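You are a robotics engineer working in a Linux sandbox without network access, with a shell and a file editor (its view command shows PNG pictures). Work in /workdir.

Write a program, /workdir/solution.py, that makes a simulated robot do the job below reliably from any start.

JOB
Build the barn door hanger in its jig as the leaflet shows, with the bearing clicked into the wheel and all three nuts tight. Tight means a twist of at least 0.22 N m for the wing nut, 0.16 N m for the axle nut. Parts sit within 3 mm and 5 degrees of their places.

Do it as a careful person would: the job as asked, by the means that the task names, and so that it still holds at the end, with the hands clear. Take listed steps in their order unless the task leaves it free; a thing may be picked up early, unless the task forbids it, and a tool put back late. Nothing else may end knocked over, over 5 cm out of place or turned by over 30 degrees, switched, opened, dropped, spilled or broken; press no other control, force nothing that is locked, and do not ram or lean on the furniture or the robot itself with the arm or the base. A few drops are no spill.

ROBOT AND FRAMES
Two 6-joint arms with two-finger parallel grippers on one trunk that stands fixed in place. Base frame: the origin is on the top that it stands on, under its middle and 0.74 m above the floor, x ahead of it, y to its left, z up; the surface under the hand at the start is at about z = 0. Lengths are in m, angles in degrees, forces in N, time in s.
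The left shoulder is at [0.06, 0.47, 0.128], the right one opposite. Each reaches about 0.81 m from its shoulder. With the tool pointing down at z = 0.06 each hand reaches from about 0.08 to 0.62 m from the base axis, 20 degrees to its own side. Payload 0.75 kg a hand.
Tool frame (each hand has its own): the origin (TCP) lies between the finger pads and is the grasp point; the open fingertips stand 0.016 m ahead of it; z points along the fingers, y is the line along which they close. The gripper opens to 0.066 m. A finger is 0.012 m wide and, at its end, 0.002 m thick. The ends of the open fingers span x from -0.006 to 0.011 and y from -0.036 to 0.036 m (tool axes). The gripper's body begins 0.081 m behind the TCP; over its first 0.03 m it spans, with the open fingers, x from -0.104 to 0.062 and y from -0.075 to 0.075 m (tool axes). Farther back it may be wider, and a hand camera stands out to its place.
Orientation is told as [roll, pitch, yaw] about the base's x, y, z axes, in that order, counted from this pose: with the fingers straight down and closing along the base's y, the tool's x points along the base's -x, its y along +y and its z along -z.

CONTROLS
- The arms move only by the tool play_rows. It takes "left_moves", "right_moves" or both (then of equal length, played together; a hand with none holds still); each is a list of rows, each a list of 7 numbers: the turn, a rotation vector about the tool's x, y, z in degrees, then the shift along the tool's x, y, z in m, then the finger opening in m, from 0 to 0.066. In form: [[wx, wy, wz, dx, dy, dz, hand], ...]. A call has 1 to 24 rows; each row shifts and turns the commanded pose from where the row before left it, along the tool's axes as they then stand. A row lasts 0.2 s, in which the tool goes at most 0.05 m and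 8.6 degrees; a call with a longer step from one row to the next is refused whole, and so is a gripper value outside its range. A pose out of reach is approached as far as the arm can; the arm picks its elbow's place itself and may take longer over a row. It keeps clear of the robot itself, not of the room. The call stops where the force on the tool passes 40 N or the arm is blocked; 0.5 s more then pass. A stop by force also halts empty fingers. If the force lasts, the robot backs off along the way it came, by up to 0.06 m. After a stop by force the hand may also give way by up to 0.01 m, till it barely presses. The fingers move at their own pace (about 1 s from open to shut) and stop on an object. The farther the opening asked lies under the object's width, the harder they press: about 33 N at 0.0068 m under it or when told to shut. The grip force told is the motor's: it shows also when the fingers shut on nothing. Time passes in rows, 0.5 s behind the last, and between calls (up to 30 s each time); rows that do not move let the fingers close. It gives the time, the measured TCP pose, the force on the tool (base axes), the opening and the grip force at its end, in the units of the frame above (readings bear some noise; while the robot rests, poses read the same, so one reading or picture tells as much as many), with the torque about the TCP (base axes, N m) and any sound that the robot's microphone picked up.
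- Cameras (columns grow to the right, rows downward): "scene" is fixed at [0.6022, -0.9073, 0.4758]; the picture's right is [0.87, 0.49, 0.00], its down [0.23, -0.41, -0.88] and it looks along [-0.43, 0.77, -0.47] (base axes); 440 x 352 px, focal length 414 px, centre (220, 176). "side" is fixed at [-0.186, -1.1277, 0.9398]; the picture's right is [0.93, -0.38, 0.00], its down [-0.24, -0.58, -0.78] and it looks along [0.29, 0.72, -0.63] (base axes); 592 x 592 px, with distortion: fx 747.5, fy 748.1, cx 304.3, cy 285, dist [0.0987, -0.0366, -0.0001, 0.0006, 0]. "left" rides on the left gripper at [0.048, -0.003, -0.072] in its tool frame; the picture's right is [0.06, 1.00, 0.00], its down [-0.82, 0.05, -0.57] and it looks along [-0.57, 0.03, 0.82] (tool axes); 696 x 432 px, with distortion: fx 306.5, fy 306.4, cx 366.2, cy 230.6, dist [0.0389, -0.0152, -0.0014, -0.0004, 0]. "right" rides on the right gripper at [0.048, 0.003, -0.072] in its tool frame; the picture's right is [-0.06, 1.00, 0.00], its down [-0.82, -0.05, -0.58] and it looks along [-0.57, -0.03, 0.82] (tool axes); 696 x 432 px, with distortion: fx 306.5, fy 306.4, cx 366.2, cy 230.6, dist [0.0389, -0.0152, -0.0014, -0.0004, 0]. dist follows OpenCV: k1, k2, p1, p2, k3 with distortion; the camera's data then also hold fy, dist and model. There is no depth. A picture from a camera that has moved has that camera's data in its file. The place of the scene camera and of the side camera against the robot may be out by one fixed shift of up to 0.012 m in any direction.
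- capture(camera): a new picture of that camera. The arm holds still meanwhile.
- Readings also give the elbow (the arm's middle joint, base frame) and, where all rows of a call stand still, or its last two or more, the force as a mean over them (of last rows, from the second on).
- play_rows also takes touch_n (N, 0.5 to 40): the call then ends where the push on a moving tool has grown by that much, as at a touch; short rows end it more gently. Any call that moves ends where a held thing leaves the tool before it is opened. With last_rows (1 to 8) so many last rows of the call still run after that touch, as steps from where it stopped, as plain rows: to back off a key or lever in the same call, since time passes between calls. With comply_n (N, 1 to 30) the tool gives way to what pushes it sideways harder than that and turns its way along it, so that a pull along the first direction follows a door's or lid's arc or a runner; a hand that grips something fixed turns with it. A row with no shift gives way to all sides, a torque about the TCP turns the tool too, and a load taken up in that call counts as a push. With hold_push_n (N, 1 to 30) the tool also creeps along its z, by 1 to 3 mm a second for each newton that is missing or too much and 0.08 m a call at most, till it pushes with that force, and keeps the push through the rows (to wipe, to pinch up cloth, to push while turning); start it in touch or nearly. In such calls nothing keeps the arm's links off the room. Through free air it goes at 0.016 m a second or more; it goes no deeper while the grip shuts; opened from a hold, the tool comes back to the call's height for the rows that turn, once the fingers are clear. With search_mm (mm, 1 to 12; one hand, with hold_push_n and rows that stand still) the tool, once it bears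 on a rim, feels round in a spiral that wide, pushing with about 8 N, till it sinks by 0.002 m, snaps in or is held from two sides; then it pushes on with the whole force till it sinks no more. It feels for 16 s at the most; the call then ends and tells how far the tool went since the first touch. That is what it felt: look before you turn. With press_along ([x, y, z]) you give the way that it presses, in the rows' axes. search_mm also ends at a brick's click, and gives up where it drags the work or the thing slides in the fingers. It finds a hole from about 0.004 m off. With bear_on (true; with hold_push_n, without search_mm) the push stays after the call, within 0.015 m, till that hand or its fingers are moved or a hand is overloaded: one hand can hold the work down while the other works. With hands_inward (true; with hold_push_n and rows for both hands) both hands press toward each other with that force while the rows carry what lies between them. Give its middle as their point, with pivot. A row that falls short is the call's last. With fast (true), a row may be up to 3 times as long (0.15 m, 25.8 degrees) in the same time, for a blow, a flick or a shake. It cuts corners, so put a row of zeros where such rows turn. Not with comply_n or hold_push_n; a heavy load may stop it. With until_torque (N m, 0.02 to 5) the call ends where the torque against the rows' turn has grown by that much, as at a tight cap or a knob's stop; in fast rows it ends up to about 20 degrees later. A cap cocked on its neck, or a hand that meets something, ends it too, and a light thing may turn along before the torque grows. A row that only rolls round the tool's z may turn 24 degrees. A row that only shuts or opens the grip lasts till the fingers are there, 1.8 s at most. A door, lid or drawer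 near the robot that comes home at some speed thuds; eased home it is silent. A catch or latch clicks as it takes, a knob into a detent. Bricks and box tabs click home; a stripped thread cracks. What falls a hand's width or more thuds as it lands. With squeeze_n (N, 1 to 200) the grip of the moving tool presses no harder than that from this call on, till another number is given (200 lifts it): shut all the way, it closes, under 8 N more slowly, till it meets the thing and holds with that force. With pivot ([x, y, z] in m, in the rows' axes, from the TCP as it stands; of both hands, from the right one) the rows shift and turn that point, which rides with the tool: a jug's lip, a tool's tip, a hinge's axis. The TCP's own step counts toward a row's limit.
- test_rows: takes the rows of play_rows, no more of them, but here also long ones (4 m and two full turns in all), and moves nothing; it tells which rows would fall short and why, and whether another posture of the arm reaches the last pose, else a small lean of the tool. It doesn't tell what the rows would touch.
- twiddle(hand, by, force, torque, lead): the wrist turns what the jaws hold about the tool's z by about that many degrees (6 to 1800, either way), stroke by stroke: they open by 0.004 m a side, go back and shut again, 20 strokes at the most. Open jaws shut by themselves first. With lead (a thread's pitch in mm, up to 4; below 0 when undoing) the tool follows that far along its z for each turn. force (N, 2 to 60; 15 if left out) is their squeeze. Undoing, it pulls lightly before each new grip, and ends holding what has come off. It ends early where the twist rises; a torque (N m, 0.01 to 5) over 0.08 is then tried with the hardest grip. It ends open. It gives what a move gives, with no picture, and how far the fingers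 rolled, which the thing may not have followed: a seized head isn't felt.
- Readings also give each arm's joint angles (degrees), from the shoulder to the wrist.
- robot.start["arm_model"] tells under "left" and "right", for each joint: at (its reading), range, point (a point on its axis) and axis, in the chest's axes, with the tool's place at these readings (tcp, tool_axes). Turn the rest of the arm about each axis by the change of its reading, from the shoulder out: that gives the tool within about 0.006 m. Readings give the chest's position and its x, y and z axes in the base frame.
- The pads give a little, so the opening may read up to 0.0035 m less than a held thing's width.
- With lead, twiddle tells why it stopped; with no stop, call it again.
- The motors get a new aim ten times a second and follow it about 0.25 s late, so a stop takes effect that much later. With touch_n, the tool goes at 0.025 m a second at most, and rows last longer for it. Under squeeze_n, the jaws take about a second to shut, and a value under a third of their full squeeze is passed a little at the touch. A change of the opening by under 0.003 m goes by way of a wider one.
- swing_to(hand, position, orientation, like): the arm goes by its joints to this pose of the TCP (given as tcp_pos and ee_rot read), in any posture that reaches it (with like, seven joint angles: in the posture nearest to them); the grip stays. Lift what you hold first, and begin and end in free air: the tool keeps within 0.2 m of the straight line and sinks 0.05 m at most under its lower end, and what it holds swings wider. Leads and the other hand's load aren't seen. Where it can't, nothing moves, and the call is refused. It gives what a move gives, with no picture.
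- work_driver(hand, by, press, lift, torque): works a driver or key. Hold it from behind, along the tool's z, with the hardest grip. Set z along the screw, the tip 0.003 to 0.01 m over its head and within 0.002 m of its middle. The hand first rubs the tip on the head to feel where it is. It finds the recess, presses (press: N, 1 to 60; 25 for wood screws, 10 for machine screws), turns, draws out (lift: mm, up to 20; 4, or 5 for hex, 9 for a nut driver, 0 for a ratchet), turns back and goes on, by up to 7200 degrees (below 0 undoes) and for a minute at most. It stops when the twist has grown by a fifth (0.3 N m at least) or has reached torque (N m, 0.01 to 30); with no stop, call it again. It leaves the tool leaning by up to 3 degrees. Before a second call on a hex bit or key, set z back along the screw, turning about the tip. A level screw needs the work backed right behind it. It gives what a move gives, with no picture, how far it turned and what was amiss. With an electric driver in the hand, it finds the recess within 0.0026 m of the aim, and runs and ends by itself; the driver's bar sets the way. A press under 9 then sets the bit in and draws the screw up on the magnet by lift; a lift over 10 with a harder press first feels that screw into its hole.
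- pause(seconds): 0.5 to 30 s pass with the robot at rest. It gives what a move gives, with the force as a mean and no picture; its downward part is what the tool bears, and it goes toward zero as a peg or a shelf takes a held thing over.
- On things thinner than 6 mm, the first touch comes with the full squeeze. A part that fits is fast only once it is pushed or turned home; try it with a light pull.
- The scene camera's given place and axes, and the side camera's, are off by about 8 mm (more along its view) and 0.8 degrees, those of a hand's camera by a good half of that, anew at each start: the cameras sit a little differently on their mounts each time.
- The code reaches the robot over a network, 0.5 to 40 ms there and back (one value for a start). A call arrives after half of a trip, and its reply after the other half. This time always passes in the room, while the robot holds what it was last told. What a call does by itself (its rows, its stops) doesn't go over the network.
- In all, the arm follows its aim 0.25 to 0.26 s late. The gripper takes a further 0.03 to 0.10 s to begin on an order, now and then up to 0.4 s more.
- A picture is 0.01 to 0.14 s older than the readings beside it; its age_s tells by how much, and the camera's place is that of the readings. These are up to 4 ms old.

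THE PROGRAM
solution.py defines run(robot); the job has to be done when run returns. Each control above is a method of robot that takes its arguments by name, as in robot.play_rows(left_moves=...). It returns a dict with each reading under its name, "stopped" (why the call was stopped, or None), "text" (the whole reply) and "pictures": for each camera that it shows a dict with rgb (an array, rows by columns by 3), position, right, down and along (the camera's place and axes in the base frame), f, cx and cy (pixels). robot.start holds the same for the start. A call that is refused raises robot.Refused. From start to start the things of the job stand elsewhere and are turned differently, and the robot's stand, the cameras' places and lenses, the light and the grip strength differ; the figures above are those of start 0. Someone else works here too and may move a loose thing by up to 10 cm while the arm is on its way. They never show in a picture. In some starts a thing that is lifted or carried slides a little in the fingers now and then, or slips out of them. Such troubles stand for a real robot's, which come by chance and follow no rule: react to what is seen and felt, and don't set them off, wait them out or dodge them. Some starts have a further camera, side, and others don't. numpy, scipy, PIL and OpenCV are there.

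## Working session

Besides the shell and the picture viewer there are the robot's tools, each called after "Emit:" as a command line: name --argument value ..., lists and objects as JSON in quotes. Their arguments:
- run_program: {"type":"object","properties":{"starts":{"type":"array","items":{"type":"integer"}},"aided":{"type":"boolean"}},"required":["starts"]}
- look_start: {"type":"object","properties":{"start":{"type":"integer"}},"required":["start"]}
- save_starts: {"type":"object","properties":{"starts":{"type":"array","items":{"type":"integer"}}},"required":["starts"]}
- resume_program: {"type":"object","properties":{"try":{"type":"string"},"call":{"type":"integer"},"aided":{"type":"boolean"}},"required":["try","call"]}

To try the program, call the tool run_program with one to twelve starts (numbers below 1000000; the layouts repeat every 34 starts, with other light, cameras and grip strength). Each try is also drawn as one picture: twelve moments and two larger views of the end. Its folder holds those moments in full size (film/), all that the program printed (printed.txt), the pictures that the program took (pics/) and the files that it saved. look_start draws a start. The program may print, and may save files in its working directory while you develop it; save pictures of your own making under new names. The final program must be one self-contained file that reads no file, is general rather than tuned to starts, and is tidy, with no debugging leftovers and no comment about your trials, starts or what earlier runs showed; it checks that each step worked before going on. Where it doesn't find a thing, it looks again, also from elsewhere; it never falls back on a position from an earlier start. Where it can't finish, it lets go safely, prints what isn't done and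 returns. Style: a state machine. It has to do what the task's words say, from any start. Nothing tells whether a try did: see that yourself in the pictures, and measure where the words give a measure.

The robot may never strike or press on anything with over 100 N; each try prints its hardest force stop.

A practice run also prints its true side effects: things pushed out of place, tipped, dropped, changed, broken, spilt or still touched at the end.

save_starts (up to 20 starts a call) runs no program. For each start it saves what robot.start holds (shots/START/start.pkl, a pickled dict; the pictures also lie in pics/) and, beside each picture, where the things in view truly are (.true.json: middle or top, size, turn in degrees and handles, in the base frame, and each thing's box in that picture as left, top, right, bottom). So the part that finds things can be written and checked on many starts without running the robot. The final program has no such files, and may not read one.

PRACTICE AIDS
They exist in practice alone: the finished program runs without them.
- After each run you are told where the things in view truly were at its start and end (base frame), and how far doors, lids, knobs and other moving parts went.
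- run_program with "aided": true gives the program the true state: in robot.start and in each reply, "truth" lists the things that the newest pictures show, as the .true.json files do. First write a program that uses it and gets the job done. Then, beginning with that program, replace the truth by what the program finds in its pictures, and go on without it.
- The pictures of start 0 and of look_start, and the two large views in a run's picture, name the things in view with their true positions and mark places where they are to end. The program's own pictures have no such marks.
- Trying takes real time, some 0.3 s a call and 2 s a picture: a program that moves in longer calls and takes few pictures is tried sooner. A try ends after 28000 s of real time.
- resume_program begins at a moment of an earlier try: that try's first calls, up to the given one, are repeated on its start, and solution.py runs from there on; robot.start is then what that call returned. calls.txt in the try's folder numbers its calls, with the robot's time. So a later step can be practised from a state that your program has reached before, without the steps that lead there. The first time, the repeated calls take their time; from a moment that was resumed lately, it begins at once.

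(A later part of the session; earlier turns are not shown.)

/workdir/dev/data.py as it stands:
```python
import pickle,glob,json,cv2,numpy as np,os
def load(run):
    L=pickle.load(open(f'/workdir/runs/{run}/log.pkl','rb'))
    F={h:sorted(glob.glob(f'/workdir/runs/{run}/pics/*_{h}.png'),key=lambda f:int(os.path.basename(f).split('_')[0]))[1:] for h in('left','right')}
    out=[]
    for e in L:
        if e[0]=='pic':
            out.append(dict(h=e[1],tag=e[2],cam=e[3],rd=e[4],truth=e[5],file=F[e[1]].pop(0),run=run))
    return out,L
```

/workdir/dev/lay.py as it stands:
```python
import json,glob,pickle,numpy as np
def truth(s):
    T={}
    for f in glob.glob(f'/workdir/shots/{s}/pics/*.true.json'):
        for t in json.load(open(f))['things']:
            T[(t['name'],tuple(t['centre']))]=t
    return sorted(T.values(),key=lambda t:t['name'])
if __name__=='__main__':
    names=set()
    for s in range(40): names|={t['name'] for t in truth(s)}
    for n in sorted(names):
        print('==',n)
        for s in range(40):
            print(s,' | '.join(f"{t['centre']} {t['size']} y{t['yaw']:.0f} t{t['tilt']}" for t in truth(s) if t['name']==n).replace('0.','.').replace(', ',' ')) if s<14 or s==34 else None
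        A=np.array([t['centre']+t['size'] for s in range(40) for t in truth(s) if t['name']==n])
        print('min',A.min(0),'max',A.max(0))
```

```bash
cd /workdir && cat src/20_vision* src/40_finding*
```

```text
# ------------------------------------------------------ pictures and edges

def camera_pose(picture):
    along = np.array(picture["along"]) / norm(picture["along"])
    down = np.cross(along, picture["right"])
    down /= norm(down)
    return make_pose(picture["position"], np.c_[np.cross(down, along), down, along])


class View:
    """A picture, the pose of its camera, and a mask of the pixels that nothing hides."""

    def __init__(self, picture, pose):
        self.rgb = np.asarray(picture["rgb"], np.uint8)
        self.pose = pose
        self.arm = self.joints = self.tints = None
        self.focal = np.array([picture["f"], picture.get("fy", picture["f"])])
        self.centre = np.array([picture["cx"], picture["cy"]]) - 0.5
        self.distortion = np.array(picture.get("dist", np.zeros(5)), float)
        self.free = np.zeros(self.rgb.shape[:2], np.uint8)
        self.free[3:-3, 3:-3] = 1
        self.blurred = (None, None)

    def smooth(self, sigma=0.6):
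        if self.blurred[0] != sigma:
            self.blurred = (sigma, cv2.GaussianBlur(self.rgb.astype(np.float32), (0, 0), sigma))
        return self.blurred[1]

    def project(self, points):
        """Pixels of points; those behind the camera land far outside the picture."""
        local = carry(inv(self.pose), points)
        depth = np.maximum(local[..., 2], 1e-4)
        x, y = local[..., 0] / depth, local[..., 1] / depth
        k1, k2, p1, p2 = self.distortion[:4]
        square = np.minimum(x * x + y * y, 2.5)
        gain = 1 + k1 * square + k2 * square**2
        near = square < 2.5
        bent = [x * gain + near * (2 * p1 * x * y + p2 * (square + 2 * x * x)),
                y * gain + near * (2 * p2 * x * y + p1 * (square + 2 * y * y))]
        return np.clip(np.stack(bent, -1) * self.focal + self.centre, -9000, 9000)

    def shows(self, pixels):
        return lookup(self.free, pixels, cv2.INTER_NEAREST) > 0

    def hide(self, pixels, margin=5):
        """Takes a polygon, and a margin round it, out of the free pixels."""
        polygon = [np.int32(np.round(pixels))]
        cv2.fillPoly(self.free, polygon, 0)
        cv2.polylines(self.free, polygon, True, 0, 2 * margin + 1)

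    def hide_solid(self, points):
        ahead = carry(inv(self.pose), points)[:, 2] > 0.01
        if ahead.sum() > 2:
            self.hide(cv2.convexHull(np.float32(self.project(points[ahead])))[:, 0])

    def plan(self, pose, half_x, half_y, step, image):
        """An image of this view laid onto a pose's x-y plane (rows along y), and which cells of it are in view."""
        x, y = np.meshgrid(span(half_x, step), span(half_y, step))
        pixels = self.project(carry(pose, np.stack([x, y, 0 * x], -1)))
        return lookup(image, pixels), self.shows(pixels)

    def behind(self, point, z):
        """Where the line of sight through a point meets a height."""
        ray = point - self.pose[:3, 3]
        return point + ray * (z - point[2]) / ray[2]

    def pixel_size(self, point):
        return norm(point - self.pose[:3, 3]) / self.focal[0]


def lookup(image, pixels, mode=cv2.INTER_LINEAR):
    shape = pixels.shape[:-1]
    grid = np.float32(pixels).reshape(-1, shape[-1], 2)
    values = cv2.remap(image, grid, None, mode, borderMode=cv2.BORDER_REPLICATE)
    return values.reshape(shape + image.shape[2:])


# An outline is an array with a row for each edge point: its place, the edge's direction (clockwise
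# from above), its polarity (1: brighter outside, -1: darker outside, 0: either) and its weight.

def line(start, end, count, polarity=0, weight=1.0):
    start, end = np.array(start, float), np.array(end, float)
    places = start + (np.arange(count)[:, None] + 0.8) / (count + 0.6) * (end - start)
    return np.c_[places, np.tile(np.r_[(end - start) / norm(end - start), polarity, weight], (count, 1))]


def circle(radius, z, x=0.0, count=28, polarity=0, weight=1.0):
    angle = np.arange(count) * 2 * np.pi / count
    c, s, one = np.cos(angle), np.sin(angle), np.ones(count)
    return np.c_[x + radius * c, radius * s, z * one, s, -c, 0 * one, polarity * one, weight * one]


def rectangle(half_x, half_y, z, polarity=0, weight=1.0):
    corners = [[half_x, half_y, z], [half_x, -half_y, z], [-half_x, -half_y, z], [-half_x, half_y, z]]
    return np.vstack([line(corners[i], corners[(i + 1) % 4], count, polarity, weight)
                      for i, count in enumerate((12, 40, 12, 40))])


def trace(view, outline, pose):
    """Pixels of an outline at a pose, and their outward normals in the picture."""
    pixels = view.project(carry(pose, outline[:, :3]))
    along = view.project(carry(pose, outline[:, :3] + 1e-5 * outline[:, 3:6])) - pixels
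    along /= norm(along, axis=1, keepdims=True) + 1e-12
    return pixels, np.c_[along[:, 1], -along[:, 0]]


def contrast(change, polarity):
    """Strength of a change of colour across an edge; nil where it goes the wrong way."""
    return np.where(polarity == 0, np.sqrt((change**2).mean(-1)), np.maximum(change.mean(-1) * polarity, 0))


def nearest_edges(image, pixels, normals, polarity, reach):
    """Offset along each normal, and strength, of the clearest edge within reach."""
    offsets = span(reach + 1, 0.5)
    probes = pixels[:, None] + offsets[:, None] * normals[:, None]
    beside = (normals[:, ::-1] * [1, -1])[:, None]
    profile = sum(lookup(image, probes + k * beside) for k in (-1, 0, 1)) / 3
    slope = contrast((profile[:, 4:] - profile[:, :-4]) / 2, polarity[:, None])
    offsets = offsets[2:-2]
    peak = np.clip((slope * np.exp(-0.5 * (offsets / reach)**2)).argmax(1), 1, len(offsets) - 2)
    before, top, after = (slope[np.arange(len(peak)), peak + k] for k in (-1, 0, 1))
    fine = np.clip(0.5 * (before - after) / np.minimum(before - 2 * top + after, -1e-6), -1, 1)
    return offsets[peak] + 0.5 * fine, np.where((top >= before) & (top >= after), top, 0)


def match(view, outline, pose, shifts, blur=0.8):
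    """How well the outline lies on edges of the picture, for each shift in its own axes."""
    image = view.smooth(blur)
    _, normals = trace(view, outline, pose)
    scores = []
    for some in np.array_split(shifts, 1 + len(shifts) // 2000):
        pixels = view.project(carry(pose, outline[:, :3] + some[:, None]))
        change = lookup(image, pixels + 1.2 * blur * normals) - lookup(image, pixels - 1.2 * blur * normals)
        scores.append((np.sqrt(contrast(change, outline[:, 6])) * view.shows(pixels)) @ outline[:, 7])
    return np.concatenate(scores) / outline[:, 7].sum()


@dataclass
class Fit:
    outline: np.ndarray
    pose: np.ndarray
    information: np.ndarray     # of a step in the pose's own axes
    shown: np.ndarray           # which points of the outline are in view
    found: np.ndarray           # which of them lie on an edge

    @property
    def support(self):
        return self.found.sum() / max(self.shown.sum(), 12)


def fit(view, outline, pose, doubt, reaches=(5, 3, 2)):
    """Draws an outline onto the picture's edges; doubt is how far off the pose may be, by axis."""
    image = view.smooth()
    places, prior, step = outline[:, :3], 1 / np.square(doubt), np.zeros(6)
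    for reach in reaches:
        pixels, normals = trace(view, outline, pose @ from_step(step))
        offsets, strength = nearest_edges(image, pixels, normals, outline[:, 6], reach)
        aims = pixels + offsets[:, None] * normals
        shown = view.shows(pixels)
        trust = outline[:, 7] * shown * (strength > 1.3) * np.minimum(strength / 15, 1)

        def miss(trial):
            return ((view.project(carry(pose @ from_step(trial), places)) - aims) * normals).sum(1)

        for _ in range(4):
            error = miss(step)
            slope = np.array([miss(step + d) - error for d in np.eye(6) * 1e-6]).T / 1e-6
            weight = trust / (1 + (4 * error / reach)**2) / 0.5**2
            information = slope.T @ (slope * weight[:, None])
            step = step - np.linalg.solve(information + np.diag(prior), slope.T @ (weight * error) + prior * step)
    tolerance = max(0.8, 0.4 * MM / view.pixel_size(carry(pose, places.mean(0))))
    return Fit(outline, pose @ from_step(step), information, shown, (trust > 0) & (abs(miss(step)) < tolerance))


def doubt(level, height, lean, turn):
    """Doubt about a pose, given in millimetres and degrees."""
    return np.array([level * MM, level * MM, height * MM, lean * DEG, lean * DEG, turn * DEG])
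# ---------------------------------------------------------- finding things

def bench_colour(views):
    """The commonest colour between an arm and the middle of the bench, as it would be without overexposure."""
    between = shift(0.2, views[0].arm.shoulder[1] / 2)
    plans = [view.plan(between, 0.15, 0.2, 5 * MM, view.smooth(1.5)) for view in views]
    colours = np.vstack([colour[shown] for colour, shown in plans]) + 1
    red, _, blue = np.median(colours, 0)
    dimmer = colours[(0.75 * red < colours[:, 0]) & (colours[:, 0] < min(red, 247))]
    return np.float32(np.median(dimmer / dimmer[:, 2:], 0) * blue)


def unclipped(colour, bench):
    """A picture with the overexposed channels of bench and of white things restored."""
    blue = colour[..., 2:]
    guess = np.where(blue > 249, 1.25 * bench.mean(), (blue < 1.12 * bench[2]) * blue * bench / bench[2])
    return np.where(colour > 249, np.maximum(colour, guess), colour)


def tints(view):
    """Lightness, redness and blueness of each pixel against the bench round it."""
    if view.tints is None:
        ratio = np.log(unclipped(view.smooth(0.5), view.arm.bench) + 4) - np.log(view.arm.bench + 4)
        tint = np.dstack([ratio.mean(-1), ratio[..., 0] - ratio[..., 1], ratio[..., 2] - ratio[..., 1]])
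        bare = np.float32((abs(tint) < [0.6, 0.05, 0.08]).all(-1) & (tint[..., 0] < 0.3) & (view.free > 0))
        total, count = (cv2.blur(cv2.blur(layer, (91, 91)), (61, 61)) for layer in (tint * bare[..., None], bare))
        view.tints = tint - total / (count[..., None] + 0.03)
    return view.tints


def colour_test(*ranges):
    """A test of how well tints keep to ranges of lightness, redness and blueness, from 0 to 1."""
    low, high = np.float32(ranges).T
    softness = np.float32([0.1, 0.025, 0.04])
    return lambda tint: np.exp(-np.square((tint - np.clip(tint, low, high)) / softness).sum(-1))


def either(*tests):
    return lambda tint: np.max([test(tint) for test in tests], 0)


def other_than(*tests):
    return lambda tint: 1 - either(*tests)(tint)


ANY = (-9, 9)
BENCH = colour_test((-0.35, 0.3), (-0.04, 0.04), (-0.06, 0.06))
HOLE = colour_test((-9, -0.6), ANY, ANY)
SHADE = colour_test((-9, -0.12), ANY, ANY)
PALE = colour_test((0.14, 9), (-0.3, 0.02), ANY)
STEEL = colour_test((-0.35, 9), (-0.25, -0.06), (0.14, 0.4))
RIM = colour_test((-0.1, 9), (-0.25, 0.05), (0.05, 0.4))
WHITE = colour_test((0.12, 9), (-0.25, -0.06), (0.12, 0.4))
BLACK = colour_test((-2, -0.2), (-0.22, -0.06), (0.14, 0.4))
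ORANGE = colour_test((-0.5, 0.5), (0.1, 0.9), (-0.6, 0.1))
BRASS = colour_test((-0.9, 0.6), (-0.2, 0.11), (-0.5, -0.15))
WALNUT = colour_test((-0.8, 0.05), (0.06, 0.2), (-0.03, 0.09))


@dataclass(frozen=True)
class Look:
    """How a part looks from above: rings (from and to in millimetres, colour), and the likeness it must reach."""
    kind: Kind
    par: float
    rings: tuple

    def likeness(self, tint, shown, step, turn=0.0):
        """For each cell of a plan, how well the rings fit round it. The stile's are rectangles."""
        length, scores = STILE_HALF[0] - STILE_HALF[1] if self.kind is STILE else 0, 1.0
        for inner, outer, test in self.rings:
            cells = np.stack(np.meshgrid(*[span(length + 1.4 * outer * MM, step)] * 2), -1) @ rot_z(turn)[:2, :2]
            radius = ((abs(cells) - [length, 0]).max(-1) if length else norm(cells, axis=-1)) / MM
            ring = np.float32((inner <= radius) & (radius <= outer))
            hits, seen = (cv2.filter2D(np.float32(layer), -1, ring / ring.sum(), borderType=cv2.BORDER_CONSTANT)
                          for layer in (test(tint) * shown, shown))
            scores = scores * np.maximum(hits, 0) / np.maximum(seen, 0.95 if length else 0.6)
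        return scores


STILE_LOOK = Look(STILE, 0.45, ((0, 24, WALNUT), (34, 44, other_than(WALNUT))))
LOOKS = (Look(WING_NUT, 0.45, ((0, 3, HOLE), (5, 7, STEEL), (8.5, 10.5, SHADE), (11, 15, other_than(STEEL, BLACK)))),
         Look(SPACER, 0.7, ((0, 3.5, SHADE), (6.3, 8.6, WHITE), (11.5, 17, other_than(STEEL)))),
         Look(WHEEL, 0.72, ((8, 15, BLACK), (17, 28, BLACK), (33, 38, other_than(BLACK)))),
         Look(BEARING, 0.5, ((0, 3.5, SHADE), (8.7, 11.5, ORANGE), (13.2, 14.8, RIM))),
         Look(WASHER, 0.55, ((0, 4, other_than(STEEL, HOLE)), (7, 10, STEEL), (13, 17, other_than(STEEL)))),
         Look(WASHER, 0.55, ((0, 18, other_than(SHADE)), (7, 10, STEEL), (13, 20, PALE), (38, 44, other_than(PALE)))),
         Look(AXLE_NUT, 0.65, ((0, 3.5, HOLE), (7, 13, either(BRASS, PALE)), (17, 22, other_than(BRASS, PALE)))))


def bare_bench(view, pose, half, step):
    tint, shown = view.plan(pose, half, half, step, tints(view))
    return shown & (BENCH(tint) > 0.5)


def find_jig(views):
    """The picture that shows the jig best, and the jig's rough pose in it, either way round."""
    found = [(*align_jig(view, levelled(view.pose, 0), 0.4, 90 * DEG, 7 * MM), view) for view in views]
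    score, jig, view = max(found, key=lambda entry: entry[0])
    return view, align_jig(view, jig)[1]


def right_way_round(view, jig):
    """The jig's pose or its half turn, whichever has its studs where the picture shows them."""
    def score(pose):
        studs = np.vstack([stud_outline(view, pose, stud) for stud in STUDS])
        return match(view, studs, pose, lattice(span(3 * MM, 0.5 * MM), span(2 * MM, 0.5 * MM), [0])).max()

    return max(jig, jig @ spin(np.pi), key=score)


def block_turn(view, pose):
    """The washer's pose turned so that its x runs along the ridge of the block under it."""
    outline = np.vstack([rectangle(20 * MM, 7 * MM, 0), rectangle(*BLOCK_HALF, -9 * MM)])
    shifts = lattice(span(2 * MM, 1 * MM), span(2 * MM, 1 * MM), [0])
    return max((pose @ spin(angle) for angle in span(90 * DEG, 2 * DEG)),
               key=lambda turned: match(view, outline, turned, shifts, 1.2).max())


def peaks(scores, par, middle, step):
    """Score and place of each local best in a plan's scores that reaches par."""
    cells = np.argwhere((scores >= cv2.dilate(scores, np.ones((15, 15)))) & (scores >= par))
    return [(scores[row, column], carry(middle, np.r_[column - scores.shape[1] // 2, row - scores.shape[0] // 2, 0] * step))
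            for row, column in cells]


def hole_contrast(view, stile):
    """How much darker than the wood round it the paler of a stile's holes is, of those in view."""
    contrasts = []
    for x in STILE_HOLES:
        hole, wood = (view.project(carry(stile, circle(radius * MM, STILE.height, x)[:, :3])) for radius in (2, 8))
        if view.shows(wood).all():
            contrasts.append(lookup(tints(view), wood)[:, 0].mean() - lookup(tints(view), hole)[:, 0].mean())
    return min(contrasts, default=0)


def stile_sightings(views, room):
    """Long patches of its colour, pieced together from all pictures, that have the stile's holes."""
    middle, step = shift(z=STILE.height), 6 * MM
    tint, shown = map(np.array, zip(*[view.plan(middle, MAP_HALF, MAP_HALF, step, tints(view)) for view in views]))
    likeliest = np.argmax((WALNUT(tint) + 1) * shown, 0)
    plan = [layers[(likeliest, *np.indices(likeliest.shape))] for layers in (tint, shown)]
    patches = [(score, shift(*point[:2]) @ spin(turn)) for turn in np.arange(0, np.pi, 5 * DEG)
               for score, point in peaks(STILE_LOOK.likeness(*plan, step, turn), STILE_LOOK.par, middle, step)]
    sightings = []
    for score, rough in sorted(patches, key=lambda patch: -patch[0])[:4]:
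        view = max(views, key=lambda one: one.shows(one.project(carry(rough, STILE.edges[:, :3]))).mean()
                   - 100 * one.pixel_size(rough[:3, 3]))
        rough = room.resting_place(view, (rough @ middle)[:3, 3], STILE) @ spin(yaw_of(rough))
        for turn in (0, np.pi):
            pose = refine(view, STILE, rough @ spin(turn), 14 * MM).pose
            if hole_contrast(view, pose) > 0.25:
                sightings.append((score + hole_contrast(view, pose), view, Part(STILE, levelled(pose, rough[2, 3]))))
    return sightings


def round_sightings(view, room, kinds):
    """Parts other than the stile that a picture seems to show on the jig or amid bare bench."""
    middle, step, sightings = levelled(view.pose, 10 * MM), 1.5 * MM, []
    plan = view.plan(middle, 0.55, 0.4, step, tints(view))
    for look in (look for look in LOOKS if look.kind in kinds):
        for score, point in peaks(look.likeness(*plan, step), look.par, middle, step):
            pose = room.resting_place(view, point, look.kind)
            tint, shown = view.plan(make_pose(point), 0.05, 0.05, 5 * MM, tints(view))
            on_jig = room.surface(pose[:3, 3]) > 0
            mounted = any(apart(make_pose(view.behind(point, done.seat + done.kind.face)), room.jig @ shift(done.x)) < 12 * MM
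                          for done in room.mounted[1:])
            if not mounted and (on_jig or BENCH(tint)[shown].mean() > 0.3):
                sightings.append((score - 100 * view.pixel_size(point) - 0.15 * on_jig, view, Part(look.kind, pose)))
    return sightings


def turned_as_seen(view, part):
    """A part's pose with the turn that a picture shows, where that matters to the grasp."""
    if part.kind is WING_NUT:
        return wing_turn(view, part.pose)
    return block_turn(view, part.pose) if part.pose[2, 3] == RIDGE_TOP else part.pose


def find_parts(views, room, kinds):
    """The likeliest loose parts within reach, as many of each kind as are listed."""
    sightings = stile_sightings(views, room) if STILE in kinds else []
    for view in views:
        sightings += round_sightings(view, room, kinds)
    parts = []
    for _, view, part in sorted(sightings, key=lambda sighting: -sighting[0]):
        wanted = sum(other.kind is part.kind for other in parts) < kinds.count(part.kind)
        taken = parts + [other for other in room.phantoms if other.kind is part.kind]
        if (wanted and all(apart(part.pose, other.pose) > 15 * MM for other in taken)
                and any(0.1 < arm.polar(part.pose @ FINGERS_DOWN)[1] < 0.75 for arm in room.arms)):
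            parts.append(Part(part.kind, turned_as_seen(view, part)))
    return parts


def find_close(view, part):
    """Exact pose of a part in a close picture; None unless it lies near where it was."""
    kind, z = part.kind, part.pose[2, 3]
    if kind is STILE:
        found = refine(view, kind, part.pose, 16 * MM)
        return levelled(found.pose, z) if found.support > 0.2 and hole_contrast(view, found.pose) > 0.35 else None
    middle, step = part.pose @ shift(z=kind.face), 0.7 * MM
    plan = view.plan(middle, 70 * MM, 70 * MM, step, tints(view))
    seen = [peak for look in LOOKS if look.kind is kind
            for peak in peaks(look.likeness(*plan, step), 0.85 * look.par, middle, step)
            if norm(peak[1] - middle[:3, 3]) < 25 * MM]
    if not seen:
        return None
    point = max(seen, key=lambda peak: peak[0])[1]
    heights = (RIDGE_TOP, 0) if kind is WASHER and z in (RIDGE_TOP, 0) else (z,)
    fits = {z: refine(view, kind, shift(*view.behind(point, z + kind.face)[:2], z) @ spin(yaw_of(part.pose))) for z in heights}
    z = max(fits, key=lambda height: fits[height].support)
    if fits[z].support < 0.2:
        return None
    pose = levelled(fits[z].pose, z)
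    return block_turn(view, pose) if z == RIDGE_TOP else pose


def hide_mounted(view, jig, mounted):
    for done in mounted:
        view.hide_solid(carry(jig @ shift(done.x, 0, done.seat), done.kind.solid()))


def sight_studs(view, jig, step, mounted):
    """The jig's pose in a close picture, made to fit a step's studs above all; None if they don't show."""
    free = view.free.copy()
    hide_mounted(view, jig, mounted)
    edges = fit(view, JIG_EDGES, jig, doubt(2, 1, 0.3, 0.3), (7, 5, 3, 2))
    view.free = free
    foot = max([STRAP_TOP] + [done.seat + done.kind.face for done in mounted if step.studs[0] in done.studs])
    outline = np.vstack([stud_outline(view, edges.pose, STUDS[i], foot) for i in step.studs])
    shifts = lattice(span(2.4 * MM, 0.2 * MM), span(2.4 * MM, 0.2 * MM), [0])
    scores = match(view, outline, edges.pose, shifts) * (1 - (norm(shifts, axis=1) / (6 * MM))**2)
    studs = fit(view, outline, edges.pose @ make_pose(shifts[scores.argmax()]), doubt(1, 0.05, 0.01, 0.01), (2, 2))
    return studs.pose if studs.support > 0.35 else edges.pose if edges.support > 0.4 else None


def shows_face(view, kind, pose, others):
    """Whether the face round a part's hole has its colour in a picture, where other tubes do not hide it."""
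    inner, outer, test = next((look.rings[1] for look in LOOKS if look.kind is kind), STILE_LOOK.rings[0])
    face = rims(*[(radius, kind.face / MM) for radius in np.linspace(max(inner, 5), outer, 3)])
    pixels = view.project(carry(pose, unhidden(face, carry(inv(pose), view.pose[:3, 3]), others)[:, :3]))
    shown = view.shows(pixels)
    return test(lookup(tints(view), pixels)) @ shown > 0.55 * shown.sum()


def find_on_stud(view, jig, step):
    """A step's part on its studs, at whatever height, or None."""
    kind, seat = step.kind, jig @ shift(step.x, 0, step.seat)
    play = span(0.6 * MM, 0.3 * MM)
    shifts, best = lattice(play, play, span(2 * MM, 0.5 * MM)), (-1, None, None)
    for height in np.arange(0, step.top - step.seat, 4 * MM):
        pose = seat @ shift(z=height)
        stud = STUDS[step.studs[0]].tubes(step.seat + height)
        scores = match(view, kind.outline(view, pose, stud), pose, shifts)
        best = max(best, (scores.max(), stud, pose @ make_pose(shifts[scores.argmax()])), key=lambda entry: entry[0])
    _, stud, pose = best
    if kind is WING_NUT:
        pose = wing_turn(view, pose)
    found = fit(view, kind.outline(view, pose, stud), pose, doubt(0.3, 1, 0.01, 3 if kind is WING_NUT else 0.3), (2, 2))
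    return found if found.support > 0.2 and shows_face(view, kind, found.pose, stud) else None
```

```bash
cd /workdir && cat dev/build.py dev/h.py dev/g.py dev/ed.py dev/rep.py dev/sm.sh dev/lg.sh; ls dev; ls; ls runs 2>/dev/null | tail -5
```

```text
"""build.py [extra files...] : joins src/*.py (+ extras from dev/) into solution.py ; also writes dev/sol.py (src only)"""
import glob,sys
S='\n\n\n'.join(open(f).read().strip('\n') for f in sorted(glob.glob('/workdir/src/*.py')))+'\n'
open('/workdir/dev/sol.py','w').write(S)
if sys.argv[1:]!=['lib']:
    open('/workdir/solution.py','w').write(S+''.join('\n\n'+open('/workdir/dev/'+f).read() for f in sys.argv[1:]))
import pickle,os,sys,time,traceback
np.set_printoptions(precision=2,suppress=True,linewidth=200)
LOGF=open('log.txt','a',buffering=1)
N=[0];TRUTH={};PICS=[];MOVES=[]
def note(*a): print(N[0],'#',*[f'{x:.4g}' if isinstance(x,float) else x for x in a],file=LOGF)
def mm(T): return np.r_[T[:3,3]*1e3]
def st(T): return to_step(T)*np.r_[[1e3]*3,[1/DEG]*3]
class Spy:
    def __init__(s,r):
        s.r=r;s.start=r.start;s.Refused=r.Refused;s.see(r.start)
    def __getstate__(s): return {}
    def __setstate__(s,d): pass
    def see(s,R):
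        T={}
        for t in R.get('truth') or []: T.setdefault(t['name'],[]).append(t)
        TRUTH.update(T)
    def __getattr__(s,name):
        if name.startswith('_'): raise AttributeError(name)
        def call(**k):
            N[0]+=1
            R=getattr(s.r,name)(**k)
            f=sys._getframe(1);W=[]
            while f and f.f_code.co_name not in('run','main','w'): W.append(f.f_code.co_name);f=f.f_back
            W='<'.join([w for w in W if w not in('play','follow','play_through')][:3])
            h=k.get('hand') or k.get('camera') or ('left' if 'left_moves' in k else 'right')
            if name=='capture':
                s.see(R);p=dict(R['pictures'][h]);p.pop('rgb');PICS.append((N[0],h,p,s.__dict__.get('last')));return R
            ex={a:b for a,b in R.items() if not a.startswith(('left_','right_','chest','text','truth','clock','pictures','stops so','stopped in')) and 'allow' not in a and b}
            ex={a:str(b).replace('the force on the tool changed by as much as was asked; the commanded pose now lies on the row\'s line, as far along as the tool got','TOUCH') for a,b in ex.items()}
            o={a:b for a,b in k.items() if not a.endswith('moves') and a!='hand'}
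            if 'clock' in R:
                s.last={a:b for a,b in R.items() if a not in('text','truth','pictures')}
                MOVES.append((N[0],name,k,s.last,R['stopped']))
                g=lambda n:np.array(R[f'{h}_{n}']);j=lambda v,p:' '.join(f'{x:.{p}f}' for x in v)
                print(N[0],f"{R['clock']:.0f}s",h[0],W,name if name!='play_rows' else len(k[h+'_moves']),'|',j(g('tcp_pos')*1e3,1),'|',j(g('ee_rot'),1),'|F',j(g('contact_force'),0),'|T %.2f'%g('wrist_torque')[2],'|g %.1f %.0f'%(g('opening')*1e3,g('finger_force')),o or '',ex or '',file=LOGF)
            else: print(N[0],W,name,R['text'][:200].replace('\n',' '),file=LOGF)
            return R
        return call
def show(v,*items,tag=''):
    sc=2;im=cv2.resize(v.rgb[...,::-1],None,fx=sc,fy=sc,interpolation=cv2.INTER_CUBIC)
    for f in items:
        for u,s,k in zip(v.project(carry(f.pose,f.outline[:,:3])),f.shown,f.found):
            if s: cv2.circle(im,tuple(int(x) for x in ((u+.5)*sc-.5)*16),14,(0,255,0) if k else (0,0,255),-1,shift=4)
    os.makedirs('ov',exist_ok=True);cv2.imwrite(f'ov/{N[0]:04d}{tag}.jpg',im)
def true_pose(name,i=0):
    t=TRUTH[name][i];return shift(*t['centre'][:2],t['foot_top_z'][0])@spin(t['yaw']*DEG)
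def tell(*names):
    for n in names:
        for t in TRUTH.get(n,[]): note('TRUE',n,t['centre'],t['foot_top_z'],'yaw',t['yaw'],'tilt',t['tilt'])
def save(job,tag):
    os.makedirs('ck',exist_ok=True);pickle.dump((job,TRUTH),open(f'ck/{N[0]}.pkl','wb'));note('CHECKPOINT',tag)
def restore(robot,run,n):
    job,T=pickle.load(open(f'/workdir/runs/{run}/ck/{n}.pkl','rb'));TRUTH.update(T);N[0]=n;job.robot=robot
    for a in job.arms: a.robot=robot
    return job
START=int(os.getcwd().split('start')[-1].split('_')[0]) if 'start' in os.getcwd() else -1
def kind_named(n): return [k for k in KINDS if k.name==n][0]
Kind.__reduce__=lambda k:(kind_named,(k.name,))
def run(robot):
    sys.modules.setdefault(__name__,type(sys)(__name__)).__dict__.update(globals())
    try: main(Spy(robot))
    except Exception: traceback.print_exc(file=LOGF);traceback.print_exc(limit=-2)
    finally: pickle.dump(PICS,open('pics.pkl','wb'));pickle.dump(MOVES,open('moves.pkl','wb'))
# hooks round the real Job: logging, overlays, checkpoints, resume
TAKEN=[];JOB=[None];CUR=[None,[],0];STATE=['']
def flush():
    if CUR[0] is not None and CUR[1]:
        n=N[0];N[0]=CUR[2];show(CUR[0],*CUR[1][-3:]);N[0]=n
    CUR[0]=None;CUR[1]=[]
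_look=Arm.look
def look(self):
    flush();v=_look(self);j=JOB[0];CUR[:]=[v,[],N[0]]
    TAKEN.append(dict(n=N[0],side=self.side,state=STATE[0],step=len(j.done),pose=v.pose,tool=self.pose,told=self.told,joints=v.joints,errors=self.errors,mount=self.mount,opening=self.opening,jig=j.room.jig,hold=j.hold,part=j.part and j.part.pose,truth=dict(TRUTH),bench=self.bench))
    return v
Arm.look=look
_fit=fit
def fit(view,outline,pose,*a,**k):
    f=_fit(view,outline,pose,*a,**k);w=sys._getframe(1).f_code.co_name
    if w=='fit_jig' and a[-1]!=(5,3,2,2) or w=='fit_mount': return f
    if view is CUR[0]:
        CUR[1].append(f)
    if view is CUR[0] or w=='fit_jig': note('fit',w,'sup %.2f n %d'%(f.support,f.shown.sum()),st(inv(pose)@f.pose))
    return f
def true_jig():
    J=true_pose('hanger strap');J[2,3]=0;return J
def hook(name):
    m=getattr(Job,name)
    def w(self,*a):
        if sys._getframe(1).f_code.co_name=='run':
            STATE[0]=name;vs=self.views;self.views=vs if name in('calibrate',) else []
            for v in vs: v.blurred=(None,None)
            os.makedirs('ck',exist_ok=True);f=f'ck/{N[0]}.pkl'
            if not os.path.exists(f): pickle.dump((self,TRUTH,name),open(f,'wb'))
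            self.views=vs
            note('STATE',name.upper(),self.step.name if len(self.done)<8 else '', 'cpu %.0f'%time.process_time())
        try: r=m(self,*a)
        except Exception as e: note('EXC',repr(e));raise
        if name in('choose','aim') and self.plan and len(self.done)<8: note('plan',self.plan.arm.side,'cost %.2f'%self.plan.cost,self.plan.arm.polar(self.plan.pose)/[DEG,MM,MM,DEG,DEG,DEG],'stroke %.0f'%(self.plan.stroke/DEG))
        if name=='calibrate' and self.calibration:
            note('cal',self.calibration.solve(),*[a.errors/np.r_[[DEG]*8,MM] for a in self.arms])
            if 'hanger strap' in TRUTH: note('gauge',st(inv(true_jig())@self.room.jig))
        if name=='take_stock' or name=='search': note('parts',*[f'{p.kind.name}{np.round(mm(p.pose))}' for p in self.room.parts])
        if name in('grasp','aim') and self.hold is not None: note('hold',mm(self.hold),'under %.1f'%(self.underside()*1e3),'yaw %.1f'%(yaw_of(self.hold)/DEG))
        if name=='insert': note('under %.1f'%(self.underside()*1e3),'off',mm(self.arm.pose@self.hold)-mm(self.place))
        if name=='check' and self.part: note('height %.1f'%mm(self.part.pose)[2])
        if name in('check','grasp') and self.part: tell(self.part.kind.name)
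        return r
    setattr(Job,name,w)
for s_ in State:
    if s_ is not State.DONE: hook(s_.name.lower())
def step_no(i): return STEPS[i]
Step.__reduce__=lambda k:(step_no,(STEPS.index(k),))
def main(robot):
    try:
        if robot.start['clock']>0:
            r,n=open('/workdir/dev/resume.txt').read().split()[:2];job,T,name=pickle.load(open(f'/workdir/runs/{r}/ck/{n}.pkl','rb'));TRUTH.update(T);N[0]=int(n);job.robot=robot
            for a in job.arms: a.robot=robot
            JOB[0]=job;globals().get('experiment',lambda j,s:j.run(s))(job,State[name.upper()])
        else:
            JOB[0]=Job(robot);JOB[0].run()
    finally: flush();pickle.dump(TAKEN,open('looks.pkl','wb'))
import glob
class F:
    def __init__(s,p): s.f=glob.glob(f'/workdir/src/{p}*')[0] if p[0].isdigit() else '/workdir/dev/'+p;s.s=open(s.f).read()
    def r(s,a,b,n=1):
        assert s.s.count(a)>=1,('missing',a[:70]);assert n==0 or s.s.count(a)==n,('count',s.s.count(a),a[:70]);s.s=s.s.replace(a,b);return s.w()
    def cut(s,a,b,new):
        i=s.s.index(a);j=s.s.index(b,i+1) if b else len(s.s);s.s=s.s[:i]+new+s.s[j:];return s.w()
    def w(s): open(s.f,'w').write(s.s);return s
"""rep.py runs... : unusual states and worst figures of each try"""
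import sys,glob,re,collections
for p in sys.argv[1:]:
  for f in sorted(glob.glob(f'/workdir/runs/{p}*/log.txt')):
    L=open(f).read().split('\n');out=[];cur='';step='';F=0;search=0;low=[];cal=''
    seen=collections.Counter()
    for l in L:
        m=re.match(r'(\d+) # STATE (\w+) (.*?) ?cpu',l)
        if m:
            cur,step=m[2],m[3].split(' ')[0][:5];seen[cur,step]+=1
            if cur in('RELAY','SEARCH','REGRIP','RECOVER') or cur in('SURVEY','CLICK','AIM','APPROACH') and seen[cur,step]>1 and not out[-1:]==['']: out.append(f'{cur[:5]}:{step}@{m[1]}')
        if 'search_mm' in l: out.append(f'seek:{step}@{l.split()[0]}')
        if 'out of reach' in l and 'allows' not in l: out.append(f'OOR:{step}@{l.split()[0]}')
        if "'heard'" in l and 'snap' not in l: out.append(f"HEARD@{l.split()[0]}:"+l.split("'heard'")[1][:50])
        m=re.search(r'\|F (\S+) (\S+) (\S+)',l)
        if m and abs(float(m[3]))>abs(F): F=float(m[3]);Fw=f'{cur}:{step}'
        if '# cal ' in l: cal=max(map(float,l.split('[')[1].split(']')[0].split()))
        if 'Traceback' in l: out.append('CRASH')
    print(f.split('/')[-2][3:].replace('_start',''),'cal',cal,'Fz',F,Fw,'|',' '.join(out[:14]))
#!/bin/bash
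awk -v a=${2:-0} -v b=${3:-99999} '$1>=a && $1<=b' /workdir/runs/$1/log.txt | grep " # " | grep -v "fit fit_jig" | sed 's/  */ /g; s/\(fit [a-z_]*\) sup \([0-9.]*\) n.*/\1 \2/; s/fit //; s/refine_held/held/; s/sight_studs/ss/; s/ stroke 0//' | cut -c1-150 | grep -v "${4:-TRUE}" | awk '/STATE/{printf "\n%s %s ",$1,$4;next}{$1="";$2="";printf "%s;",$0}' | sed 's/  */ /g' | cut -c1-420; echo
#!/bin/bash
# lg.sh run from to : raw log between call numbers
awk -v a=$2 -v b=$3 '$1>=a && $1<=b' /workdir/runs/$1/log.txt | sed 's/  */ /g; s/; the commanded pose is now the measured one//; s/, .press_along.: [^]]*]//' | cut -c1-${4:-200}
a.txt
aid.py
base0.py
base1.py
build.py
crops.pkl
ctl1.py
ctl2.py
ctl3.py
data.py
dims.py
e1.py
e2.py
e3.py
ed.py
fake.py
fing.pkl
fing0.py
fing1.py
g.py
h.py
jig.pkl
jig1.py
kin1.py
kin2.py
lay.py
lay2.py
lg.sh
m.png
m1.png
mont.py
off.py
rep.py
sag.pkl
sm.sh
sol.py
t0.py
t1.py
t10.py
t11.py
t12.py
t13.py
t14.py
t15.py
t16.py
t17.py
t2.py
t3.py
t4.py
t5.py
t6.py
t7.py
t7b.py
t8.py
t9.py
t_cal.py
t_pole.py
t_st.py
t_z.py
tile.py
v1.py
vis0.py
x.py
dev
pics
runs
shots
solution.py
src
start0
029_start148
029_start149
029_start151
029_start152
029_start153
```

```bash
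cd /workdir && cat dev/off.py dev/t17.py dev/fake.py
```

```text
"""offline helpers"""
import sys,pickle,glob,json,os,time
sys.path.insert(0,'/workdir/dev')
os.system('python3 /workdir/dev/build.py lib')
from sol import *
import data
np.set_printoptions(precision=2,suppress=True,linewidth=170)
class Fake:
    def __init__(s,n): s.start=pickle.load(open(f'/workdir/shots/{n}/start.pkl','rb'))
def arms_for(n):
    R=Fake(n);A={}
    for h in('left','right'):
        a=A[h]=Arm(R,h);p=R.start['pictures'][h]
        a.mount,_=fit_mount(p,inv(a.told)@camera_pose(p),a.opening)
    return A
def view_of(a,p):
    a.read(p['rd']);v=View(dict(p['cam'],rgb=cv2.imread(p['file'])[...,::-1]),a.pose@a.mount);hide_fingers(v,a.pose,a.opening);v.arm=a;v.joints=a.joints;return v
def draw(v,*items,sc=1):
    im=v.rgb[...,::-1].copy();im[v.free==0]=im[v.free==0]*[1,.7,.7]+[30,0,0]
    im=cv2.resize(im,None,fx=sc,fy=sc,interpolation=cv2.INTER_CUBIC)
    for o,f in items:
        for u,s,k in zip(v.project(carry(f.pose,o[:,:3])),f.shown,f.found):
            if s: cv2.circle(im,tuple(np.int32(((u+.5)*sc-.5)*16)),16 if sc<2 else 16,(0,255,0) if k else (0,0,255),-1,shift=4)
    return im
def sheet(ims,nc,sc=1,name='/workdir/dev/m.png'):
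    H=max(i.shape[0] for i in ims);W=max(i.shape[1] for i in ims);M=np.zeros((-(-len(ims)//nc)*H,nc*W,3),np.uint8)
    for k,i in enumerate(ims): M[k//nc*H:k//nc*H+i.shape[0],k%nc*W:k%nc*W+i.shape[1]]=i
    cv2.imwrite(name,cv2.resize(M,None,fx=sc,fy=sc,interpolation=cv2.INTER_AREA if sc<=1 else cv2.INTER_CUBIC))
def plot(series,title='',W=420,H=260):
    im=np.full((H,W,3),255,np.uint8);S=[np.asarray(y,float) for y in series];lo=min(y.min() for y in S);hi=max(y.max() for y in S)+1e-9
    cols=[(0,0,0),(0,0,255),(0,160,0),(255,0,0),(200,0,200),(0,160,200),(150,150,0)]
    for y,c in zip(S,cols):
        P=np.int32(np.c_[np.linspace(10,W-10,len(y)),H-10-(y-lo)/(hi-lo)*(H-30)]);cv2.polylines(im,[P],False,c,1,cv2.LINE_AA)
        for p in P: cv2.circle(im,tuple(int(x) for x in p),2,c,-1)
    cv2.putText(im,f'{title} [{lo:.2f},{hi:.2f}]',(3,13),0,.45,(0,0,0),1);cv2.rectangle(im,(0,0),(W-1,H-1),(200,200,200));return im
def pics(run):
    P=pickle.load(open(f'/workdir/runs/{run}/pics.pkl','rb'));F={}
    for h in('left','right','side','scene'):
        F[h]=sorted(glob.glob(f'/workdir/runs/{run}/pics/*_{h}.png'),key=lambda f:int(os.path.basename(f).split('_')[0]));F[h]=F[h][len(F[h])-sum(p[1]==h for p in P):]
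    return {n:dict(h=h,cam=c,rd=rd,file=F[h].pop(0)) for n,h,c,rd in P}
class A_: pass
def looks(run,state=None,step=None):
    L=pickle.load(open(f'/workdir/runs/{run}/looks.pkl','rb'));P=pics(run);B={}
    for l in L:
        if l['bench'] is not None: B[l['side']]=l['bench']
    if state!='survey calibrate' and run<'024':
        for a in survey_of(run)[0].arms: B[a.side]=a.bench
    for l in L:
        if (state and l['state'] not in state.split()) or (step is not None and l['step'] not in np.atleast_1d(step)): continue
        p=P[l['n']];v=View(dict(p['cam'],rgb=cv2.imread(p['file'])[...,::-1]),l['pose']);hide_fingers(v,l['tool'],l['opening'])
        v.arm=A_();v.arm.bench=B.get(l['side']);v.arm.side=l['side'];v.arm.mount=l['mount'];v.joints=l['joints'];l['run']=run
        yield l,v
def runs(*pats): return [f.split('/')[-2] for p in pats for f in sorted(glob.glob(f'/workdir/runs/{p}*/looks.pkl'))]
def crop(v,pt,half,*fits,size=300,text=''):
    c=v.project(np.array([pt]))[0];r=half/v.pixel_size(np.array(pt));sc=size/2/r
    M=np.array([[sc,0,size/2-c[0]*sc],[0,sc,size/2-c[1]*sc]]);im=cv2.warpAffine(np.ascontiguousarray(v.rgb[...,::-1]),M,(size,size),flags=cv2.INTER_CUBIC)
    for f in fits:
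        for u,s,k in zip(v.project(carry(f.pose,f.outline[:,:3])),f.shown,f.found):
            if s: cv2.circle(im,tuple(int(x) for x in (M@[*u,1])*16),18,(0,255,0) if k else (0,0,255),-1,shift=4)
    cv2.putText(im,text,(2,12),0,.42,(255,255,0),1);return im
import sol as _sol
class _U(pickle.Unpickler):
    def find_class(s,m,n):
        if n=='kind_named': return lambda nm:[k for k in KINDS if k.name==nm][0]
        if n=='step_no': return lambda i:STEPS[i]
        return getattr(_sol,n) if not m.startswith(('numpy','collections','builtins','copyreg')) and hasattr(_sol,n) else A_ if n=='Spy' else super().find_class(m,n)
def ck(run,n): return _U(open(f'/workdir/runs/{run}/ck/{n}.pkl','rb')).load()
def states(run): return [(int(l.split()[0]),l.split()[3]) for l in open(f'/workdir/runs/{run}/log.txt') if '# STATE' in l]
def true_parts(job,T):
    tp=lambda t:shift(*t['centre'][:2],t['foot_top_z'][0])@spin(t['yaw']*DEG)
    G=job.room.jig@inv(levelled(tp(T['hanger strap'][0]),0))
    return [Part(k,levelled(G@tp(t),RIDGE_TOP if k is WASHER else 0)) for k in KINDS for t in T.get(k.name,[])]
def survey_of(run):
    job,T,_=ck(run,[n for n,s in states(run) if s=='CHOOSE'][0]);A={a.side:a for a in job.arms};V=[]
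    for l,v in looks(run,'survey calibrate'):
        if l['n']<120: v.arm=A[l['side']];v.arm.correct(v);v.state=l['state'];V.append(v)
    for a in job.arms: a.bench=bench_colour([v for v in V if v.arm is a and v.state=='survey'])
    return job,T,V
"""closest approach of hand and load to the leaflet along the recorded rows"""
from off import *
def leaflet(n):
    for m in [n%34,n%34+34]:
      for f in glob.glob(f'/workdir/shots/{m}/pics/*.true.json'):
        for v in json.load(open(f)).values():
            if isinstance(v,list):
                for t in v:
                    if isinstance(t,dict) and t.get('name')=='leaflet': return t
for run in runs(*sys.argv[1:]):
    n=int(run.split('start')[1]);t=leaflet(n)
    if not t: continue
    P=shift(*t['centre'][:2])@spin(t['yaw']*DEG);sz=t['size']
    if carry(inv(P),np.zeros(3))[1]>0: P=P@spin(np.pi)
    pts=carry(P,np.array([[x,(s-.5)*sz[1],s*sz[2]] for x in np.linspace(-sz[0]/2,sz[0]/2,40) for s in np.linspace(0,1,30)]))
    M=pickle.load(open(f'/workdir/runs/{run}/moves.pkl','rb'));S=states(run);job=ck(run,S[3][0])[0];out=[]
    for a in job.arms:
        for N,name,k,rd,stop in M:
            rows=k.get(a.side+'_moves')
            if rows is None or stop: continue
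            a.read(rd);T=a.pose;best=(9,0,0)
            for r in rows[::-1]:
                B=np.vstack([HAND_BALLS,[[0,a.opening/2,0.012,0.006],[0,-a.opening/2,0.012,0.006]]])
                d=norm(carry(T,B[:,:3])[:,None]-pts,axis=-1).min(1)-B[:,3];best=min(best,(d.min(),int(d.argmin()),tuple(int(x) for x in T[:3,3]*1e3)))
                T=T@inv(from_step(np.r_[r[3:6],np.array(r[:3])*DEG]))
            out.append((round(best[0]*1e3),N,[s for m,s in S if m<N][-1][:6],*best[1:]))
    print(run[9:],*sorted(out)[:3])
"""kinematic fake robot: checks the planner on all layouts (no pictures)"""
from off import *
import sol
from lay import truth
def room_for(n):
    A=list(arms_for(n).values());R=Room(A);T=truth(n if n!=13 else 47)
    P=lambda t:shift(*t['centre'][:2],t['foot_top_z'][0])@spin(t['yaw']*DEG)
    S=[t for t in T if t['name']=='hanger strap'] or [t for t in truth(29) if t['name']=='hanger strap']
    R.jig=levelled(P(S[0]),0);K={k.name:k for k in KINDS}
    R.parts=[Part(K[t['name']],P(t)) for t in T if t['name'] in K]
    for p in R.parts:
        if p.kind is WASHER: p.pose=make_pose(p.pose[:3,3])@spin(yaw_of(R.jig)+np.pi/2)
    x,y=np.meshgrid(span(MAP_HALF,MAP_STEP),span(MAP_HALF,MAP_STEP));C=np.stack([x,y,0*x],-1)
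    L=[t for t in T if t['name']=='leaflet']
    R.open=R.bare=np.float32(gap_to_box(P(L[0]),np.array(L[0]['size'][:2])/2,C) if L else 1+0*x)
    return R
if __name__=='__main__':
  for n in map(int,sys.argv[1:]) if sys.argv[1:] else range(34):
    R=room_for(n);out=[];t0=time.time()
    for step in STEPS:
        C=[(o,p) for p in R.parts if p.kind is step.kind for o in picks(R,step,p)[:1]]
        if not C: out.append('NONE');continue
        o,p=min(C,key=lambda c:c[0].cost);R.parts.remove(p);hold=inv(o.pose)@p.pose;M=mounts(R,o.arm,step,hold)
        s=f"{o.arm.side[0]}{o.cost:.1f}"+(f"/{lean_of(hold)/DEG:.0f}d" if lean_of(hold)>.01 else '')
        if not M or M[0].cost>RELAY_COST:
            o.arm.joints=o.arm.joints_for(o.pose);r=relays(R,o.arm,step,hold);s+=f">R{r[0].cost:.1f}{np.round((r[0].pose@hold)[:2,3],2)}" if r else '>NORELAY'
        elif step.kind is AXLE_NUT: s+=f" s{M[0].stroke/DEG:.0f}"
        out.append(s)
    print(n,' '.join(out),'%.0fs'%(time.time()-t0),flush=True)
```

```bash
cd /workdir && python3 dev/rep.py 029; grep -n "closed to" runs/029_start148/log.txt | head; cd dev; (time python3 fake.py) > fake_before.txt 2>&1 &
```

```text
136 cal 1.82 Fz 17.0 CLICK:ball | SEARC:space@347 APPRO:space@352 seek:ball@452
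137 cal 2.29 Fz 14.0 CLICK:ball | 
138 cal 2.13 Fz 16.0 CLICK:ball | 
139 cal 1.59 Fz 17.0 CLICK:ball | seek:door@123 RECOV:inner@288 REGRI:inner@294 OOR:washe@478
140 cal 1.92 Fz 20.0 CLICK:ball | SEARC:space@335 APPRO:space@340 OOR:washe@474
142 cal 2.37 Fz 21.0 INSERT:ball | seek:outer@169
147 cal 2.15 Fz 15.0 CLICK:ball | 
148 cal 1.52 Fz 15.0 CLICK:ball | seek:door@120 RECOV:inner@303 REGRI:inner@309
149 cal 1.73 Fz 16.0 INSERT:inner | seek:door@116 RELAY:inner@234 APPRO:inner@245 AIM:inner@264 seek:ball@458
151 cal 2.09 Fz 16.0 CLICK:ball | seek:axle@546
152 cal 2.14 Fz 17.0 CLICK:ball | RECOV:axle@505 SEARC:axle@508 APPRO:axle@513 AIM:axle@528 seek:axle@542
153 cal 1.55 Fz -8.0 SURVEY:door | SEARC:door@100 SURVE:door@116 SURVE:door@172 SURVE:door@228
343:303 # EXC Trouble('the fingers closed to 7 mm, not on the wing nut')
```

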